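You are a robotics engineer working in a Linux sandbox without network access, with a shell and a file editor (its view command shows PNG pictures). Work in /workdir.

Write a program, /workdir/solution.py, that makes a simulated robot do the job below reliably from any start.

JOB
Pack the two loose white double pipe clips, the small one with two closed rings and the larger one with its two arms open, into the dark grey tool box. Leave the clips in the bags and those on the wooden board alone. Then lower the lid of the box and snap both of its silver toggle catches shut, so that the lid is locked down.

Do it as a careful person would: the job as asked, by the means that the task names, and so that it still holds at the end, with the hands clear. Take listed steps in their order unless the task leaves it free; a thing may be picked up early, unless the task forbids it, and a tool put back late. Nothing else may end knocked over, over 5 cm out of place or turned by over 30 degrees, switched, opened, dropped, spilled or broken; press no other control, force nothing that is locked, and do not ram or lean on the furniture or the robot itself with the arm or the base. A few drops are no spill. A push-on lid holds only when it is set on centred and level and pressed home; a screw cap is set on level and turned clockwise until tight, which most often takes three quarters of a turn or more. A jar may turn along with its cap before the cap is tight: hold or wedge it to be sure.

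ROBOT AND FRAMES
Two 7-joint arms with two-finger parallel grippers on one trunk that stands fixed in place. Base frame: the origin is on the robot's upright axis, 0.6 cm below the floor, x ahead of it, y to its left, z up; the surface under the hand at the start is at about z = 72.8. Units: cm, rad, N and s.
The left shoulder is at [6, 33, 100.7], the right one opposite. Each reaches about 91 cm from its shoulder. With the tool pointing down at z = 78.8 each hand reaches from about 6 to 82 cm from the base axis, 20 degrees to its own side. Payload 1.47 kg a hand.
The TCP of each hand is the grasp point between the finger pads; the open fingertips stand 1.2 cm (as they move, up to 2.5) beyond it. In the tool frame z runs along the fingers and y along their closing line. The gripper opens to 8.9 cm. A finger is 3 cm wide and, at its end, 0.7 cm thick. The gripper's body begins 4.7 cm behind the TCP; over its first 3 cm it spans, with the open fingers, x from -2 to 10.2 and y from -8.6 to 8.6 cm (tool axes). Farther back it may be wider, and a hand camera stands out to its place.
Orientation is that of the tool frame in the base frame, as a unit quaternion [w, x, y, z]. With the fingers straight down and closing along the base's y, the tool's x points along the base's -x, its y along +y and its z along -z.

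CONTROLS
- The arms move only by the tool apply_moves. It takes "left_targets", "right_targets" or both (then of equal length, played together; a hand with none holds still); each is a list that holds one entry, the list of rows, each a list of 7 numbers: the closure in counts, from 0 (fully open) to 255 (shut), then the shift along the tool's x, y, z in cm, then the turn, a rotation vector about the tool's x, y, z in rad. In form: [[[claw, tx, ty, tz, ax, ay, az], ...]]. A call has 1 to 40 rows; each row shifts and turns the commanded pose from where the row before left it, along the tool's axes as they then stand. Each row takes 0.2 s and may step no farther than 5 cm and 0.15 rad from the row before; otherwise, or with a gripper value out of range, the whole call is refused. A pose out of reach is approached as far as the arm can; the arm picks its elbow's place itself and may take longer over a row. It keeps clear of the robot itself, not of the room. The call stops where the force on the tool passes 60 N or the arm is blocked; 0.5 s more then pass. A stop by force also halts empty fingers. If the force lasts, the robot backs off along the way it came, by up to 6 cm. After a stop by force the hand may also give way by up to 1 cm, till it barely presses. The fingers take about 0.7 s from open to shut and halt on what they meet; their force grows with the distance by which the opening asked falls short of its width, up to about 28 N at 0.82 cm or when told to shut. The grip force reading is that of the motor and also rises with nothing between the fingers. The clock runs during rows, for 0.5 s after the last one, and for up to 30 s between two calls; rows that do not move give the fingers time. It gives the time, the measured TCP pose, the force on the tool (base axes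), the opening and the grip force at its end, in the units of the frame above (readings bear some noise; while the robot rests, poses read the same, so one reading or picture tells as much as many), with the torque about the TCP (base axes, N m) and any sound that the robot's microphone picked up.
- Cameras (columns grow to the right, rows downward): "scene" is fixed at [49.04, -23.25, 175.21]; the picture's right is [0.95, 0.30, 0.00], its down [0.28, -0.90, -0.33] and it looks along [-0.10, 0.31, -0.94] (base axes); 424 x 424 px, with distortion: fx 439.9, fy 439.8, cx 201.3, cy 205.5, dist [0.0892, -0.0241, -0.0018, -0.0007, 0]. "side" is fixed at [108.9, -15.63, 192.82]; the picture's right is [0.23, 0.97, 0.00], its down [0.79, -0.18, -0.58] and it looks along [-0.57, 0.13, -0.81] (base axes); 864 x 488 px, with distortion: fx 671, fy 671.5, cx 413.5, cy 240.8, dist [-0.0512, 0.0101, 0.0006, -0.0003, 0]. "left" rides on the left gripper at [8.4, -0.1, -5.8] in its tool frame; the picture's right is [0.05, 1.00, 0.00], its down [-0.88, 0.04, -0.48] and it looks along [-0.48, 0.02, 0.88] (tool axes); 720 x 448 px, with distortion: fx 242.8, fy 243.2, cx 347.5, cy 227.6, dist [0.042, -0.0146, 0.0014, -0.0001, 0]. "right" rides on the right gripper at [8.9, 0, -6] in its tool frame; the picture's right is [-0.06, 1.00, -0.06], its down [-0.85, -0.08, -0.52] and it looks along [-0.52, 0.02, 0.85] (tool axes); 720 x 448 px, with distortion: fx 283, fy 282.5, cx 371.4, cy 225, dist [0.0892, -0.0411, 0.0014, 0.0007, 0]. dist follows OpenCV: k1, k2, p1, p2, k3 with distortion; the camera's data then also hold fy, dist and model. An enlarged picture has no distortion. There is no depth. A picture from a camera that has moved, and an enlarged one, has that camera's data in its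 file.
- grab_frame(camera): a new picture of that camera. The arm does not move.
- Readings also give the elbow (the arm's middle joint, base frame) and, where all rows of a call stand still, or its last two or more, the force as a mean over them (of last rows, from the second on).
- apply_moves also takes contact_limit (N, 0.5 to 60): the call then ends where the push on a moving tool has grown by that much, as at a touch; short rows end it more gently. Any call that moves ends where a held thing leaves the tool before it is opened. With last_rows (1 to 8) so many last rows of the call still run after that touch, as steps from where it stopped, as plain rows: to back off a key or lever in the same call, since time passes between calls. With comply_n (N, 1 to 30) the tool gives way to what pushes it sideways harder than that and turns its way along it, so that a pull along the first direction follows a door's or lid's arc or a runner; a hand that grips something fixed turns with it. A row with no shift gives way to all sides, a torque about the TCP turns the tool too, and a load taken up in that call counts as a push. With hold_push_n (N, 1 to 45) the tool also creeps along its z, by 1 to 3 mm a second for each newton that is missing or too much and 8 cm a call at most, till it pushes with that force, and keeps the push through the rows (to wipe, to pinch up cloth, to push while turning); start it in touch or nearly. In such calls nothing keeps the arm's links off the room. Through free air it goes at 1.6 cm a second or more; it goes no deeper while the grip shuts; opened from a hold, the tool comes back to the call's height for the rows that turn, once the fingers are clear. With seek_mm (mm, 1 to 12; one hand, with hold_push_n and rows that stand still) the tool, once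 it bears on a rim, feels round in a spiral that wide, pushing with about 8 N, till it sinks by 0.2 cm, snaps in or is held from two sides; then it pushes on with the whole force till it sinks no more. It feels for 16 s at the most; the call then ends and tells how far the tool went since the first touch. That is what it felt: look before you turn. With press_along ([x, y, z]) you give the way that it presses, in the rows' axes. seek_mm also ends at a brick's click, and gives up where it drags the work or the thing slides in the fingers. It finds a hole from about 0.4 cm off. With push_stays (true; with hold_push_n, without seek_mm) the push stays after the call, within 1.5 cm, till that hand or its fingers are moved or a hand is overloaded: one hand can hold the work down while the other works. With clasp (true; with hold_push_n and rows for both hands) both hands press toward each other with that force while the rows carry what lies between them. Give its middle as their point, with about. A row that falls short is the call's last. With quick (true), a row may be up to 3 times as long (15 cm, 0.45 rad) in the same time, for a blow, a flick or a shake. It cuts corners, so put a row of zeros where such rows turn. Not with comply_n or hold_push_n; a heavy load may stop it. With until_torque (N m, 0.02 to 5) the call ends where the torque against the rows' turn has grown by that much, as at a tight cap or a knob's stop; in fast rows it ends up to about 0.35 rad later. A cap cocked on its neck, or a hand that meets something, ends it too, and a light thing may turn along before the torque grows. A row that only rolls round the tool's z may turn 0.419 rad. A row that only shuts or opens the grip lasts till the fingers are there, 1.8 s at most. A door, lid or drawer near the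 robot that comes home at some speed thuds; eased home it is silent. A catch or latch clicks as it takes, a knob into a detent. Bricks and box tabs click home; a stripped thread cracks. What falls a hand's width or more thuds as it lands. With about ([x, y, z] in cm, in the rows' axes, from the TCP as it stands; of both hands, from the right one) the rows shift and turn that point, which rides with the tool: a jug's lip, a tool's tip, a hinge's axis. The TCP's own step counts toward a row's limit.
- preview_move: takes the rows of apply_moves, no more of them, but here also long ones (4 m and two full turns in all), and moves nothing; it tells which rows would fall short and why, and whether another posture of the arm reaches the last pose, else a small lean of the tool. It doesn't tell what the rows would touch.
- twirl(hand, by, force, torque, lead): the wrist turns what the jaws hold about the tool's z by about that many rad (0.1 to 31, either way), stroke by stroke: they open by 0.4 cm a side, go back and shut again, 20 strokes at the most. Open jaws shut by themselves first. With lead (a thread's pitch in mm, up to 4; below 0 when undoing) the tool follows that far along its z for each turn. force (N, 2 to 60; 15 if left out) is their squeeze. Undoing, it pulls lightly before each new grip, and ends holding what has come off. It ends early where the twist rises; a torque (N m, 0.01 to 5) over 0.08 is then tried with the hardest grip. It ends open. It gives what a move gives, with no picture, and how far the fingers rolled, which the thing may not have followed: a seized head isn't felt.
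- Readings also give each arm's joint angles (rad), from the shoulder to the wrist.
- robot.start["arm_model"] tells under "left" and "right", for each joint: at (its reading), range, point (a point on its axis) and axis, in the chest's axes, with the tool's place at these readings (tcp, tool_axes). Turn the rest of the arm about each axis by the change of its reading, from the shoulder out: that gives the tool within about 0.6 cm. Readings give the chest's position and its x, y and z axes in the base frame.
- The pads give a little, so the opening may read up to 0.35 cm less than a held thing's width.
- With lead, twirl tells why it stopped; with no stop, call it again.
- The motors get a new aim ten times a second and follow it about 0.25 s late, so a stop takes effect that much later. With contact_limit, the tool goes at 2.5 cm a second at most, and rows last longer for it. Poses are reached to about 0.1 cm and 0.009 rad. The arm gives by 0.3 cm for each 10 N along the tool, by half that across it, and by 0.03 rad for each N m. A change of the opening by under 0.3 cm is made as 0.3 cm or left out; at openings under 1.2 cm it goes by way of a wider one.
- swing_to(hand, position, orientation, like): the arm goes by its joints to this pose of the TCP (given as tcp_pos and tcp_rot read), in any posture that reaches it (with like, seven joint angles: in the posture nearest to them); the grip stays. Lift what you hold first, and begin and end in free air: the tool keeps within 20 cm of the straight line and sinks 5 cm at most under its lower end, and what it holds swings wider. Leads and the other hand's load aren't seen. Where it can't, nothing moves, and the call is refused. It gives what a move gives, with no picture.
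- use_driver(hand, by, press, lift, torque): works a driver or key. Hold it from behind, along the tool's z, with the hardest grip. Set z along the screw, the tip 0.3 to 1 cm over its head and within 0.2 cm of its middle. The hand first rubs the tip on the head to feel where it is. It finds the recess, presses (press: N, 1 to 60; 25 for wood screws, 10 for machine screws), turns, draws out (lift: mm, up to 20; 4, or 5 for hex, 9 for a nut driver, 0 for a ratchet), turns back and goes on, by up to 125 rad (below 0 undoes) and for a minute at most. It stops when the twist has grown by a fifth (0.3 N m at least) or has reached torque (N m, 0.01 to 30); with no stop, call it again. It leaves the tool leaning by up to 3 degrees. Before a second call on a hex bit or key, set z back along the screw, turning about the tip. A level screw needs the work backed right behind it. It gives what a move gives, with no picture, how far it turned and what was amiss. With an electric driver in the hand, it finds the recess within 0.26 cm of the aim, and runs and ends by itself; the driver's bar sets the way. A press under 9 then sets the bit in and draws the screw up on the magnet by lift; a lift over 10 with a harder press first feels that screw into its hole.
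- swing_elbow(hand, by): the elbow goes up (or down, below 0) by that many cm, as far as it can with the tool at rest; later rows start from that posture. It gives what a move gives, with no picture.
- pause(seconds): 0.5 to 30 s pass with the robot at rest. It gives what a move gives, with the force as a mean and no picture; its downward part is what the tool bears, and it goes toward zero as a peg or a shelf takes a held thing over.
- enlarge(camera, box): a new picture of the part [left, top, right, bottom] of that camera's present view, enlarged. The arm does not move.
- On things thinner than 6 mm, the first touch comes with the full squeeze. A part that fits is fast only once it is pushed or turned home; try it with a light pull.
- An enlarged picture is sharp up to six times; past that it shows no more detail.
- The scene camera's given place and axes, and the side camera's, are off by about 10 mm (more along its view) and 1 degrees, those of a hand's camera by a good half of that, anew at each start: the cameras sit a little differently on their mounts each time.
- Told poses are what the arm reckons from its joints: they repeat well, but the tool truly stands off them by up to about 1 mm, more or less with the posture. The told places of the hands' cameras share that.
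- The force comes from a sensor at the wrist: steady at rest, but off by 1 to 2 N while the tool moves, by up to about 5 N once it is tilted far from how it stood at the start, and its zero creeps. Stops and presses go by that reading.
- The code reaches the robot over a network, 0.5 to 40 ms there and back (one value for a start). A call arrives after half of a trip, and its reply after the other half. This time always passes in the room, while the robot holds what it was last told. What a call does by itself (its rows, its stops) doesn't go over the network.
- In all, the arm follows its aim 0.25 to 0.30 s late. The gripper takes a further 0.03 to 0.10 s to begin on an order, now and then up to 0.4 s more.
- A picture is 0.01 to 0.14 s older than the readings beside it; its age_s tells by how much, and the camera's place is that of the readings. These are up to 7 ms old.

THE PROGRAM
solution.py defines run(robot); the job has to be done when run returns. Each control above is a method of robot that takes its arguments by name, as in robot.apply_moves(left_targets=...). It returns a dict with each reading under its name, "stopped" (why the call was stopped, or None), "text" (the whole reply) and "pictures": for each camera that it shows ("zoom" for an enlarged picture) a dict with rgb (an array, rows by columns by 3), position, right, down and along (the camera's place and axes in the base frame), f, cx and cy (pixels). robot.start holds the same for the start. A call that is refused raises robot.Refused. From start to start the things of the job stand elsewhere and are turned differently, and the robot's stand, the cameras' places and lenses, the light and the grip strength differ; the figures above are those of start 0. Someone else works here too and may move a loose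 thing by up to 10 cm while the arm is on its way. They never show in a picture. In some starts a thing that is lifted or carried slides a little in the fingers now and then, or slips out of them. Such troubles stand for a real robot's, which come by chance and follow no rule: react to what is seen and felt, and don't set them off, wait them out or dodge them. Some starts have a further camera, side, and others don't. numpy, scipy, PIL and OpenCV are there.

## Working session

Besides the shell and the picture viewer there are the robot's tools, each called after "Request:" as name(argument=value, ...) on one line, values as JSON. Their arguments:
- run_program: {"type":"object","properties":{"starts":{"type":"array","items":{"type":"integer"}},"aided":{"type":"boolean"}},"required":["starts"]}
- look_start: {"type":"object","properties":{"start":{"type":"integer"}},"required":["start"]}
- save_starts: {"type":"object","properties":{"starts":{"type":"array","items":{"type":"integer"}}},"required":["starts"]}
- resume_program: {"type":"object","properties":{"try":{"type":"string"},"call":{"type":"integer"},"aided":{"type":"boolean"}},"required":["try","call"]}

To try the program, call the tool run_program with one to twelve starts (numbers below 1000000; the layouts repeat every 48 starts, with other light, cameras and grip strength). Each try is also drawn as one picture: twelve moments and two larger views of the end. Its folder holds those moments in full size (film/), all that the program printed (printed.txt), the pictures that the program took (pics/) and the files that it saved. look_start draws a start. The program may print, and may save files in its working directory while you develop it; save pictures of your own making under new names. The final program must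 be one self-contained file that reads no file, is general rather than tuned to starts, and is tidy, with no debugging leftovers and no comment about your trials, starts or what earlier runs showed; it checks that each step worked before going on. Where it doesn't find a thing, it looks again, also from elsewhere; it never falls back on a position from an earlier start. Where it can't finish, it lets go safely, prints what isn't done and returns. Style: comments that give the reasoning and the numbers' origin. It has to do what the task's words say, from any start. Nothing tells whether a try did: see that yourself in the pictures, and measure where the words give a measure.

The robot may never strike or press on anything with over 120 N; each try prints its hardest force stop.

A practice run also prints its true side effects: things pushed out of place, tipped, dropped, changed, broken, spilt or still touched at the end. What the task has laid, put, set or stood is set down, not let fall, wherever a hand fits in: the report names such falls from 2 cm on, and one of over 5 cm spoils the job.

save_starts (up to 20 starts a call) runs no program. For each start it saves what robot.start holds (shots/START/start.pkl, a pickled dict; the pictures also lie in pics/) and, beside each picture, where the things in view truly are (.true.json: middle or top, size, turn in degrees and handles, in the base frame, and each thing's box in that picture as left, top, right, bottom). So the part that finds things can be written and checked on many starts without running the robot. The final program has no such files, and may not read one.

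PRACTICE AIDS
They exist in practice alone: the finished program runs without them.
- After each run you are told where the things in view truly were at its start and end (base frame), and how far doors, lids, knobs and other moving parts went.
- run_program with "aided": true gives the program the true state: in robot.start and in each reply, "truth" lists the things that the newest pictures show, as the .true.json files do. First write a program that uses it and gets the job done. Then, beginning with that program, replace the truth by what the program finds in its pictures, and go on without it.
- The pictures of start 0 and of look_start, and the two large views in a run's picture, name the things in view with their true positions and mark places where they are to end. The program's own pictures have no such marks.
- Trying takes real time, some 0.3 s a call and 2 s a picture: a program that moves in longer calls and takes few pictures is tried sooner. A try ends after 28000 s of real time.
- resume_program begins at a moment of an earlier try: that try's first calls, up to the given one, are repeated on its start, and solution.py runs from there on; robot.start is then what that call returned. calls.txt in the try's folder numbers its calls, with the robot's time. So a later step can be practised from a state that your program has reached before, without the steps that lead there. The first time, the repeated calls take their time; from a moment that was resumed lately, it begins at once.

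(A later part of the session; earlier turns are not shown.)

```bash
cd /workdir && ls && ls dev src runs | head -100 && cat src/10_motion.py
```

```text
dev
pics
runs
shots
solution.py
src
start0
dev:
fake.py
kin.py
lib0.py
mont.py
ov.py
summ.py
t_collect.py

runs:
003_start0
004_start0
006_start0
006_start30
006_start7
007_start0
007_start5
008_start10
008_start5

src:
10_motion.py
import itertools

import cv2
import numpy as np
from scipy.optimize import least_squares

UP = np.array([0.0, 0.0, 1.0])


class Setback(Exception):
    """A step did not work out; the caller may look again and retry."""


# --------------------------------------------------------------------------- geometry
# A pose is (position, rotation matrix with the tool's axes as columns).
# A block is (middle, axes as columns, half sizes). A ball is a row [x, y, z, radius].

def unit(v):
    return np.asarray(v, float) / np.linalg.norm(v)


def heading(angle):
    return np.array([np.cos(angle), np.sin(angle), 0.0])


def bearing(v):
    return np.arctan2(v[1], v[0])


def turn(vector):
    return cv2.Rodrigues(np.asarray(vector, float))[0]


def turn_vector(matrix):
    return cv2.Rodrigues(np.ascontiguousarray(matrix))[0].ravel()


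def frame(z, x):
    """Tool axes with the fingers along z and the camera's side as near to x as can be."""
    z = unit(z)
    x = unit(x - np.dot(x, z) * z)
    return np.column_stack([x, np.cross(z, x), z])


def shifted(pose, by):
    return pose[0] + by, pose[1]


def backed(pose, distance):
    return shifted(pose, -distance * pose[1][:, 2])


def line(*poses, step=4.0):
    """Poses along straight legs, one per row and without the first; a row may go 5 cm and 0.15 rad."""
    path = []
    for (p0, R0), (p1, R1) in zip(poses, poses[1:]):
        vector = turn_vector(R0.T @ R1)
        rows = int(max(np.linalg.norm(p1 - p0) / step, np.linalg.norm(vector) / 0.14)) + 1
        path += [(p0 + (p1 - p0) * t, R0 @ turn(vector * t)) for t in np.arange(1, rows + 1) / rows]
    return path


def block(origin, axes, *spans):
    """The block that covers a (from, to) span along each of the axes, counted from the origin."""
    spans = np.array(spans, float)
    return origin + axes @ spans.mean(axis=1), axes, np.abs(spans[:, 1] - spans[:, 0]) / 2


def gap_to_blocks(balls, blocks):
    if not blocks:
        return np.inf
    middles, axes, halves = (np.array(part) for part in zip(*blocks))
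    out = np.abs((balls[None, :, :3] - middles[:, None]) @ axes) - halves[:, None]
    distance = np.linalg.norm(np.maximum(out, 0), axis=2) + np.minimum(out.max(axis=2), 0)
    return (distance - balls[:, 3]).min()


def gap_between(balls, others):
    distance = np.linalg.norm(balls[:, None, :3] - others[None, :, :3], axis=2)
    return (distance - balls[:, 3:] - others[:, 3]).min()


# --------------------------------------------------------------------------- the robot's shape
FULL_OPENING = 8.9
WRIST_TO_TCP = 24.7     # along the tool's z, from the arm model
# The plate that carries both arms, and the mast between them, measured in the side camera's picture.
TRUNK = [block(np.zeros(3), np.eye(3), (-12, 21), (-47, 47), (60, 75)),
         block(np.zeros(3), np.eye(3), (-10, 0), (-4, 4), (60, 220))]


def fingertip(opening):
    """How far the fingertips stand beyond the TCP: they swing forward as the linkage shuts."""
    return float(np.interp(opening, [2.2, 4.4, 6.7, FULL_OPENING], [2.5, 2.35, 1.95, 1.2]))


def hand_balls(pose, opening):
    """The fingers and the rest of the hand as two sets of balls, measured from pictures of its profile."""
    tip, pad = fingertip(opening), opening / 2
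    knuckle = np.interp(opening, [0, FULL_OPENING], [4.6, 7.9])
    knuckle_z = -np.interp(opening, [0, 4.4, FULL_OPENING], [3.9, 4.8, 6.7])
    fingers, body = [], [(0, 0, -16.5, 4.2), (9.4, 0, -7.2, 2.3), (5.8, 0, -10, 1.0)]
    for side in (-1, 1):
        fingers += [(x, side * (pad + 0.35), tip - 0.4, 0.4) for x in (-1.15, 0, 1.15)]
        fingers += [(x, side * (pad + 0.6), tip - back, 0.6) for x in (-0.95, 0.95) for back in (1.9, 3.2)]
        body += [(x, side * (pad + 1.0), tip - 4.7, 0.9) for x in (-0.7, 0.7)]
        body += [(0, side * knuckle, knuckle_z, 0.9),
                 (0, side * (pad + 1 + knuckle) / 2, (tip - 4.7 + knuckle_z) / 2, 1.0)]
        body += [(x, side * y, -5.8, 1.4) for x in (-1.3, 1.3) for y in (1.3, 3.9)]
        body += [(x, side * 2.8, -8.5, 2.4) for x in (-0.7, 0.7)]
        body += [(0, side * 1.5, -12, 3.6), (0, side * 4.2, -16.5, 1.2)]
        body += [(-4.3, side * 0.6, z, 1.5) for z in (-9.3, -10.9)]
    parts = np.array(fingers, float), np.array(body, float)
    for balls in parts:
        balls[:, :3] = balls[:, :3] @ pose[1].T + pose[0]
    return parts


class Chain:
    """Kinematics of one arm, from robot.start["arm_model"]."""

    def __init__(self, start, hand):
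        model = start["arm_model"][hand]
        axes, origin = np.array(start["chest axes"], float), np.array(start["chest position"], float)
        self.zero = np.array(model["at"])
        self.points = np.array(model["point"]) @ axes + origin
        self.axes = np.array([unit(axis) for axis in np.array(model["axis"]) @ axes])
        self.tool = np.array(model["tcp"]) @ axes + origin, turn(turn_vector((np.array(model["tool_axes"]) @ axes).T))
        self.shoulder = self.points[0]
        # Plans stay 0.1 rad inside each range. The elbow also keeps off full stretch (0.4 rad by the
        # model), and neither it nor the wrist folds so far that the arm would meet itself.
        low, high = np.array(model["range"]).T
        self.low = np.maximum(low + 0.1, [-9, -1.7, -9, 0.6, -9, -9, -9])
        self.high = np.minimum(high - 0.1, [9, 1.7, 9, 2.85, 9, 2.5, 9])

    def forward(self, q):
        """The tool's pose, and a point and the axis of each joint."""
        R, t = np.eye(3), np.zeros(3)
        points, axes = np.empty((7, 3)), np.empty((7, 3))
        for i, change in enumerate(q - self.zero):
            points[i], axes[i] = R @ self.points[i] + t, R @ self.axes[i]
            R = R @ turn(self.axes[i] * change)
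            t = points[i] - R @ self.points[i]
        return (R @ self.tool[0] + t, R @ self.tool[1]), points, axes

    def track(self, q, pose, free=1.0, rounds=12):
        """The joints after the least motion from q to the pose, as the controller does it; None if out of reach."""
        for _ in range(rounds):
            (p, R), points, axes = self.forward(q)
            error = np.r_[(pose[0] - p) / 30, turn_vector(pose[1] @ R.T)]    # 30 cm weigh as much as 1 rad
            if np.linalg.norm(error) < 2e-3:
                return q
            J = np.vstack([np.cross(axes, p - points).T / 30, axes.T]) * free
            change = J.T @ np.linalg.solve(J @ J.T + 5e-4 * np.eye(6), error)
            q = q + change * min(1.0, 0.3 / np.abs(change).max())
        return None

    def folded(self, angle):
        """A posture with the hand high up and drawn in, pointing down, at this bearing from the shoulder."""
        return np.array([angle * np.sign(self.axes[0, 2]), -0.7, 0, 1.55, 0, 2.0, 0])

    def elbow_up(self, pose):
        """The posture for a pose with the elbow straight above the arm (joint 3 at zero), or None."""
        p, R = pose
        q = self.folded(bearing(p - WRIST_TO_TCP * R[:, 2] - self.shoulder)) + [0, 0.7, 0, 0.2, 0, -0.8, 0]
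        p0, R0 = self.forward(q)[0]
        # Tilt and roll are blended in apart, so that the last joint takes the short way from its middle.
        tilt = np.cross(R0[:, 2], R[:, 2])
        tilt *= np.arccos(np.clip(R0[:, 2] @ R[:, 2], -1, 1)) / max(np.linalg.norm(tilt), 1e-9)
        roll = turn_vector((turn(tilt) @ R0).T @ R)
        for t in (0.25, 0.5, 0.75, 1.0):
            q = self.track(q, (p0 + (p - p0) * t, turn(tilt * t) @ R0 @ turn(roll * t)),
                           free=np.array([1, 1, 0, 1, 1, 1, 1]), rounds=20)
            if q is None:
                return None
        q[6] = (q[6] + np.pi) % (2 * np.pi) - np.pi
        return q if self.slack(q) > 0 else None

    def slack(self, q):
        return min((q - self.low).min(), (self.high - q).min())

    def balls(self, q):
        """Column with upper arm, and forearm with wrist. The links bulge sideways at elbow and wrist."""
        (p, R), points, axes = self.forward(q)
        shoulder, elbow, wrist = points[1], points[3], points[5]
        along = axes[4] * np.sign(axes[4] @ (wrist - elbow))
        upper = [[*(shoulder - UP * drop), 7.0] for drop in (10, 20)]
        upper += [[*(shoulder + (elbow - shoulder) * t), 8.5] for t in (0, 0.33, 0.67, 1)]
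        fore = [[*(wrist - along * back), 5.5] for back in (18, 24, 30)]
        fore += [[*(wrist - along * back + axes[5] * side), 4.8] for back in (0, 6, 12) for side in (-4, 4)]
        fore += [[*(p - R[:, 2] * back), 4.8] for back in (21, 25.5)]
        return np.array(upper), np.array(fore)


class Leg:
    """A stretch of a planned move: its poses, the opening meanwhile, and what to keep how far off."""

    def __init__(self, path, opening, blocks, margin, touched=()):
        self.path, self.opening, self.margin = path, opening, margin
        self.blocks = list(blocks)
        self.touched = list(touched)    # blocks that the fingers, but nothing else, may touch


class Arm:
    """Moves one arm, and plans its moves beforehand, because the controller does not keep off the room."""

    def __init__(self, robot, hand, readings):
        self.robot, self.hand = robot, hand
        self.readings = readings    # shared by both arms, as each call reports on both
        self.chain = Chain(robot.start, hand)
        self.pose = self.measured    # the commanded pose, from which the rows count
        self.asked = FULL_OPENING
        self.other = None
        self.heard = ""

    @property
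    def measured(self):
        w, *v = self.readings[self.hand + "_tcp_rot"]
        sine = max(np.linalg.norm(v), 1e-9)
        return (np.array(self.readings[self.hand + "_tcp_pos"], float),
                turn(np.array(v) / sine * 2 * np.arctan2(sine, w)))

    @property
    def joints(self):
        return np.array(self.readings[self.hand + "_joint angles"], float)

    @property
    def opening(self):
        return self.readings[self.hand + "_opening"]

    @property
    def force(self):
        return np.array(self.readings[self.hand + "_force"], float)

    def balls(self):
        return np.vstack([*self.chain.balls(self.joints), *hand_balls(self.measured, self.opening)])

    # ---- moving

    def follow(self, path, openings=None, **options):
        """Play the poses, one per row. Returns why the move was stopped, or None."""
        if openings is None:
            openings = [self.asked] * len(path)
        rows = []
        for (p0, R0), (p1, R1), opening in zip([self.pose] + path, path, openings):
            counts = int(round(255 * np.clip(1 - opening / FULL_OPENING, 0, 1)))
            rows.append([counts, *(R0.T @ (p1 - p0)).tolist(), *turn_vector(R0.T @ R1).tolist()])
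        stopped = None
        while rows and not stopped:
            reply = self.robot.apply_moves(**{self.hand + "_targets": [rows[:40]]}, **options)
            self.readings.update(reply)
            self.heard += str(reply.get("heard") or "")
            stopped, rows = reply["stopped"], rows[40:]
        self.asked = openings[-1]
        # After a stop, a press or a shortfall the controller no longer aims at the path's end.
        self.pose = self.measured if stopped or not self.is_at(path[-1], 0.3) else path[-1]
        return stopped

    def is_at(self, pose, within):
        """Whether the hand is within so many cm of the pose; a turn counts by its effect 12 cm away."""
        p, R = self.measured
        return max(np.linalg.norm(p - pose[0]), 12 * np.linalg.norm(turn_vector(R.T @ pose[1]))) < within

    def move(self, path, openings=None, **options):
        """Follow a path that has to be free, and check that the hand got to its end."""
        stopped = self.follow(path, openings, **options)
        if stopped or not self.is_at(path[-1], 0.9):
            raise Setback(f"the {self.hand} hand did not get to its aim ({stopped or 'it fell short'})")

    def grip(self, opening):
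        self.follow([self.pose], [opening])
        return self.opening

    def raise_elbow(self, blocks):
        """Least-motion tracking lets the elbow wander sideways; bring it back up where there is room."""
        best = self.chain.elbow_up(self.pose)
        if best is None:
            return
        sag = self.chain.forward(best)[1][3, 2] - self.chain.forward(self.joints)[1][3, 2]
        postures = [self.joints + (best - self.joints) * t for t in (0.33, 0.67, 1)]
        if sag > 1.5 and all(gap_to_blocks(np.vstack(self.chain.balls(q)), blocks) > 1 for q in postures):
            try:
                self.readings.update(self.robot.swing_elbow(hand=self.hand, by=float(min(sag, 20))))
            except self.robot.Refused:
                pass    # the plans start from the measured posture either way

    # ---- planning

    def room(self, q, pose, leg, others):
        """The least gap in cm between this arm and anything that it must not touch."""
        upper, fore = self.chain.balls(q)
        fingers, body = hand_balls(pose, leg.opening)
        outer = np.vstack([fore, body, fingers])
        # The controller holds some distance of its own from the robot's parts, taken as 2 cm.
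        own = min(gap_between(np.vstack([upper, outer]), others), gap_between(np.vstack([body, fingers]), upper),
                  gap_to_blocks(outer, TRUNK)) - 2
        return min(gap_to_blocks(np.vstack([upper[3:], fore, body]), leg.blocks + leg.touched),
                   gap_to_blocks(fingers, leg.blocks), own + leg.margin)

    def rehearse(self, q, legs, allowed=np.inf):
        """Play the legs on the model. Gives the last posture and how much was to spare, or None.

        A move that begins in a tight place may keep the gap that it has there (allowed) until it is out.
        """
        others, spare = self.other.balls(), np.inf
        for leg in legs:
            for pose in leg.path:
                before, q = q, self.chain.track(q, pose)
                # A joint that leaps within one row means a singular posture.
                if q is None or np.abs(q - before).max() > 0.5:
                    return None
                room, slack = self.room(q, pose, leg, others), self.chain.slack(q)
                if room < min(leg.margin, allowed) or slack < min(0, self.chain.slack(before)):
                    return None
                allowed = max(allowed, room - 0.2)
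                spare = min(spare, room - leg.margin, 5 * slack)
        return q, spare

    def ways(self, goal):
        """Paths from here to the goal: direct ones, ones over the top, and ones by way of a drawn-in arm."""
        def swing(q0, q1):
            count = int(np.abs(q1 - q0).max() / 0.02) + 2
            return [self.chain.forward(q0 + (q1 - q0) * t)[0] for t in np.linspace(0, 1, count)]

        def thinned(poses):
            kept = [poses[0]]
            for pose, after in zip(poses[1:], poses[2:]):
                if len(line(kept[-1], after)) > 1:
                    kept.append(pose)
            return line(self.pose, *kept[1:], goal)

        top = max(self.pose[0][2], goal[0][2])
        ends = []
        for height in (None, top, top + 8, top + 16, top + 26):
            first, last = (pose if height is None else shifted(pose, UP * (height - pose[0][2]))
                           for pose in (self.pose, goal))
            q0, q1 = self.chain.track(self.joints, first, rounds=30), self.chain.elbow_up(last)
            if q0 is not None and q1 is not None:
                ends.append((line(self.pose, first), q0, q1, line(last, goal)))
                turning = swing(q0, q1)
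                straight = [(p, R) for p, (_, R) in zip(np.linspace(first[0], last[0], len(turning)), turning)]
                for middle in (straight, turning):
                    yield thinned([self.pose] + ends[-1][0] + middle + ends[-1][3])
        for (rise, q0, _, _), (_, _, q1, sink) in itertools.product(ends[::2], repeat=2):
            outward = np.sign(self.chain.shoulder[1])
            for angle in (0.0, 0.6 * outward, -0.6 * outward):
                via = self.chain.folded(angle)
                yield thinned([self.pose] + rise + swing(q0, via) + swing(via, q1) + sink)

    def route(self, goal, blocks, then=()):
        """A path to the goal that keeps 1.5 cm off the blocks and leaves a posture fit for the legs after it."""
        allowed = self.room(self.joints, self.pose, Leg([], self.opening, blocks, 1.5), self.other.balls()) - 0.2
        for path in self.ways(goal):
            arrived = self.rehearse(self.joints, [Leg(path, self.opening, blocks, 1.5)], allowed)
            if arrived and self.rehearse(arrived[0], then):
                return path
        return None

    def spare(self, begin, legs):
        """How much room and joint range the legs leave when begun elbow up; None if they cannot be done."""
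        q = self.chain.elbow_up(begin)
        done = None if q is None else self.rehearse(q, legs)
        return done[1] if done else None
```

```bash
cd /workdir && cat dev/t_collect.py dev/fake.py dev/summ.py dev/ov.py dev/mont.py
```

```text
_f=open('log.txt','w')
def log(*a): print(*a,file=_f,flush=True)
def run(robot):
    np.set_printoptions(precision=2,suppress=True,linewidth=200)
    rd=dict(robot.start); L=Arm(robot,'left',rd); R=Arm(robot,'right',rd); L.other=R; R.other=L
    T={t['name']:t for t in robot.start['truth']}
    import pickle; data=[]
    def mount(A):
        c=robot.start['pictures'][A.hand]; p,Q=A.measured
        return Q.T@(c['position']-p), Q.T@np.column_stack([c['right'],c['down'],c['along']]), c
    M={A.hand:mount(A) for A in (L,R)}
    def shot(cam,tag,box=None):
        h,w=robot.start['pictures'][cam]['rgb'].shape[:2]
        z=robot.enlarge(camera=cam,box=box or [0,0,w,h])['pictures']['zoom']
        data.append(dict(tag=tag,cam=cam,pic=z,rd={k:v for k,v in rd.items() if k.startswith(('left','right'))}))
    def look(A,eye,target,blocks,tag,half=None,yaws=(0,.8,-.8,1.6,-1.6,2.4,-2.4)):
        o,C,c=M[A.hand]
        ax=unit(C[:,2]-.15*C[:,1]); F=frame(ax,np.array([1.,0,0]))
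        for y in yaws:
            Q=frame(target-eye,heading(bearing(eye-A.chain.shoulder)+y))@F.T
            g=(eye-Q@o,Q)
            if A.chain.elbow_up(g) is None: continue
            path=A.route(g,blocks)
            if path:
                q=A.rehearse(A.joints,[Leg(path,8.9,[],0)])
                st=A.follow(path); log(tag,y,len(path),st,A.measured[0]-g[0],A.joints,q and np.abs(q[0]-A.joints).max(),rd['time'])
                box=None
                if half:
                    d=C.T@ax; u,v=c['cx']+c['f']*d[0]/d[2],c['cy']+c['f']*d[1]/d[2]; k=c['f']*half/np.linalg.norm(eye-target)
                    box=[int(u-k),int(v-k),int(u+k),int(v+k)]
                shot(A.hand,tag,box); return
        log(tag,'no way')
    zs=min(L.pose[0][2],R.pose[0][2])
    blocks=[block(np.zeros(3),np.eye(3),(27,150),(-100,100),(0,zs-8))]
    shot('left','start'); shot('right','start')
    for A in (L,R):
        q=A.joints; A.raise_elbow(blocks); log('elbow',q,A.joints,rd['time'],rd['text'][-100:])
    look(L,np.array([45,38,zs+8.]),np.array([55,22,zs-45.]),blocks,'survey')
    look(R,np.array([48,-3,zs+8.]),np.array([55,5,zs-45.]),blocks,'survey')
    look(R,np.array([45,-38,zs+8.]),np.array([55,-18,zs-45.]),blocks,'survey')
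    look(L,np.array([52,12,zs+8.]),np.array([54,8,zs-45.]),blocks,'survey')
    shot('scene','scene')
    l=T['tool box lid'];lc=np.array(T['left tool box catch']['pivot']);rc=np.array(T['right tool box catch']['pivot'])
    a=unit(lc-rc); b=np.cross(a,UP); Ln=np.linalg.norm(lc-rc)/.56; pv=np.array(l['pivot']); z0=T['small double pipe clip']['foot_top_z'][0]
    ax=np.column_stack([b,a,UP])
    blocks=[block(np.zeros(3),np.eye(3),(27,150),(-100,100),(0,z0+7)),block(pv,ax,(-.53*Ln-6,0),(-Ln/2,Ln/2),(-15,0)),block(pv,ax,(0,12),(-Ln/2,Ln/2),(-3,.53*Ln))]
    look(R,np.array([52,-28,z0+42.]),np.array([52,-28,z0]),blocks,'scan',22)
    for n in ('small','large'):
        c=np.array(T[n+' double pipe clip']['centre'])
        look(R,c+UP*28,c,blocks,n,9)
    pickle.dump(dict(data=data,start=robot.start),open('data.pkl','wb'))
"""Kinematic stand-in for the robot, to try the planner offline."""
import pickle,numpy as np,json,glob
from scipy.spatial.transform import Rotation as Rot
class Fake:
    class Refused(Exception): pass
    def __init__(s,S,n):
        s.S=S; s.start=pickle.load(open(f'/workdir/shots/{n}/start.pkl','rb'))
        T={}
        for f in glob.glob(f'/workdir/shots/{n}/pics/*.true.json'):
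            for t in json.load(open(f))['things']: T[t['name']]=t
        s.start['truth']=list(T.values())
        s.ch={h:S.Chain(s.start,h) for h in ('left','right')}; s.q={h:c.zero.copy() for h,c in s.ch.items()}
        s.cmd={h:c.forward(s.q[h])[0] for h,c in s.ch.items()}; s.op={h:8.9 for h in s.ch}; s.t=0; s.calls=0; s.width=0
    def rd(s):
        r=dict(stopped=None,text='',time=round(s.t,1)); s.calls+=1
        for h,c in s.ch.items():
            p,R=c.forward(s.q[h])[0]
            r.update({h+'_tcp_pos':p,h+'_tcp_rot':Rot.from_matrix(R).as_quat(scalar_first=True),h+'_joint angles':s.q[h],h+'_opening':s.op[h],h+'_force':[0,0,0]})
        return r
    def apply_moves(s,left_targets=None,right_targets=None,**kw):
        for h,t in (('left',left_targets),('right',right_targets)):
            if not t: continue
            assert 1<=len(t[0])<=40
            for row in t[0]:
                assert np.linalg.norm(row[1:4])<=5 and np.linalg.norm(row[4:])<=.15,row
                p,R=s.cmd[h]; s.cmd[h]=(p+R@row[1:4],R@s.S.turn(row[4:])); q=s.ch[h].track(s.q[h],s.cmd[h]); assert q is not None
                s.q[h]=q; s.op[h]=8.9*(1-row[0]/255); s.t+=.2
        s.t+=.5
        return s.rd()
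    def swing_elbow(s,hand,by):
        s.q[hand]=s.ch[hand].elbow_up(s.cmd[hand]); return s.rd()
    def enlarge(s,camera,box): return dict(pictures=dict(zoom=None))
import json,pickle,glob,os,numpy as np
def truth(s):
    T={}
    for f in glob.glob(f'/workdir/shots/{s}/pics/*.true.json'):
        for t in json.load(open(f))['things']: T[t['name']]=t
    return T
if __name__=='__main__':
  for s in sorted(int(x) for x in os.listdir('shots')):
    T=truth(s); d=pickle.load(open(f'shots/{s}/start.pkl','rb'))
    g=lambda n:T.get(n,{})
    a,b,c,l,lc,rc=[g(n) for n in ['small double pipe clip','large double pipe clip','tool box','tool box lid','left tool box catch','right tool box catch']]
    print(s,list(d['pictures']),d['left_tcp_pos'],d['right_tcp_pos'])
    print('   S',a.get('centre'),a.get('size'),a.get('yaw'),a.get('tilt'),a.get('foot_top_z'),' L',b.get('centre'),b.get('size'),b.get('yaw'),b.get('tilt'))
    print('   B',c.get('top'),c.get('size'),c.get('yaw'),'lid',l.get('pivot'),l.get('handles'),l.get('now'),'lc',lc.get('pivot'),lc.get('now'),'rc',rc.get('pivot'),rc.get('now'))
import json,cv2,numpy as np,sys
sys.path.insert(0,'/workdir/dev')
from mont import mont
from summ import truth
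UP=np.array([0,0,1.])
def truebox(s):
    T=truth(s%48 if not __import__('os').path.exists(f'/workdir/shots/{s}') else s)
    l=T['tool box lid'];lc=np.array(T['left tool box catch']['pivot']);rc=np.array(T['right tool box catch']['pivot'])
    a=lc-rc; D=np.linalg.norm(a); a/=D; b=np.cross(a,UP)
    b2=(np.array(l['pivot'])-(lc+rc)/2)*[1,1,0]; W=np.linalg.norm(b2); b=b+b2/W; b/=np.linalg.norm(b)
    B=T['tool box']; c=np.array(B.get('top',B.get('centre'))); z0=T['small double pipe clip']['foot_top_z'][0]
    L=B['size'][0]*(1.068 if 'top' in B else 1)
    return np.array([c[0],c[1],z0,np.arctan2(b[1],b[0]),L,l['pivot'][2]-z0])
def rect(f,o,e1,e2,r1,r2,S=22):
    c=json.load(open(f+'.json')); im=cv2.imread(f+'.png')
    X,Z=np.meshgrid(np.arange(r1[0],r1[1],1/S),np.arange(r2[1],r2[0],-1/S)); P=o+X[...,None]*e1+Z[...,None]*e2-c['position']
    u=c['cx']+c['f']*(P@c['right'])/(P@c['along']); v=c['cy']+c['f']*(P@c['down'])/(P@c['along'])
    o=cv2.remap(im,u.astype('f4'),v.astype('f4'),cv2.INTER_CUBIC); o=(255*(o/255)**.7).astype('u1'); g=o.copy()
    for x in range(r1[0],r1[1]):
        cv2.line(g,((x-r1[0])*S,0),((x-r1[0])*S,9999),(0,255,255) if x==0 else (255,128,0),1)
    for z in range(r2[0],r2[1]):
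        cv2.line(g,(0,(r2[1]-z)*S),(9999,(r2[1]-z)*S),(0,255,255) if z==0 else (255,128,0),1)
    o=cv2.addWeighted(o,.7,g,.3,0)
    for x in range(r1[0],r1[1],2): cv2.putText(o,str(x),((x-r1[0])*S,12),0,.4,(0,0,255),1)
    for z in range(r2[0],r2[1],2): cv2.putText(o,str(z),(0,(r2[1]-z)*S),0,.4,(0,0,255),1)
    return o
if __name__=='__main__':
    x,y,z,psi,L,H=truebox(0); print(L,H)
    b=np.array([np.cos(psi),np.sin(psi),0]);a=np.cross(UP,b);c=np.array([x,y,z]); pv=c+b*.265*L+UP*H
    th=np.radians(105); er=-b*np.cos(th)+UP*np.sin(th); en=b*np.sin(th)+UP*np.cos(th)
    d='runs/003_start0/pics/'
    mont([rect(d+'014_zoom',pv+er*.525*L,a,en,(-24,24),(-4,12),30),rect(d+'013_zoom',pv,a,er,(-24,24),(-2,25),30)],1,'/tmp/a.png')
    cp=c-b*.266*L+UP*.792*H-a*.28*L
    mont([rect(d+'010_zoom',cp-a*1.9,-b,UP,(-4,8),(-6,5),50),rect(d+'006_zoom',cp-a*1.9,-b,UP,(-4,8),(-6,5),50),rect(d+'006_zoom',cp+.4*UP,-b,a,(-4,8),(-6,5),50),rect(d+'006_zoom',cp,a,UP,(-6,6),(-6,5),50)],2,'/tmp/b.png')
import sys,cv2,numpy as np
def mont(files,cols,out,scale=1.0,labels=None):
    ims=[cv2.imread(f) if isinstance(f,str) else f for f in files]
    ims=[cv2.resize(i,None,fx=scale,fy=scale,interpolation=cv2.INTER_AREA if scale<1 else cv2.INTER_CUBIC) for i in ims]
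    h=max(i.shape[0] for i in ims);w=max(i.shape[1] for i in ims)
    rows=(len(ims)+cols-1)//cols
    M=np.zeros((rows*h,cols*w,3),np.uint8)
    for k,i in enumerate(ims):
        if i.ndim==2: i=cv2.cvtColor(i,cv2.COLOR_GRAY2BGR)
        i=np.ascontiguousarray(i)
        if labels: cv2.putText(i,str(labels[k]),(4,16),0,0.55,(0,255,255),1,cv2.LINE_AA)
        M[k//cols*h:k//cols*h+i.shape[0],k%cols*w:k%cols*w+i.shape[1]]=i
    cv2.imwrite(out,M)
if __name__=='__main__':
    mont(sys.argv[4:],int(sys.argv[2]),sys.argv[1],float(sys.argv[3]),[f.split('/')[-3]+'/'+f.split('/')[-1][:-4] for f in sys.argv[4:]])
```

```bash
cd /workdir && python3 - <<'E'
s=open('src/10_motion.py').read()
s=s.replace("(-12, 21), (-47, 47), (60, 75)","(-14, 17), (-46, 46), (60, 75)").replace("(-10, 0), (-4, 4), (60, 220)","(-14, -7), (-3, 3), (60, 220)")
open('src/10_motion.py','w').write(s)
E
cat src/10_motion.py dev/t_collect.py > solution.py
```

```text
(no output)
```

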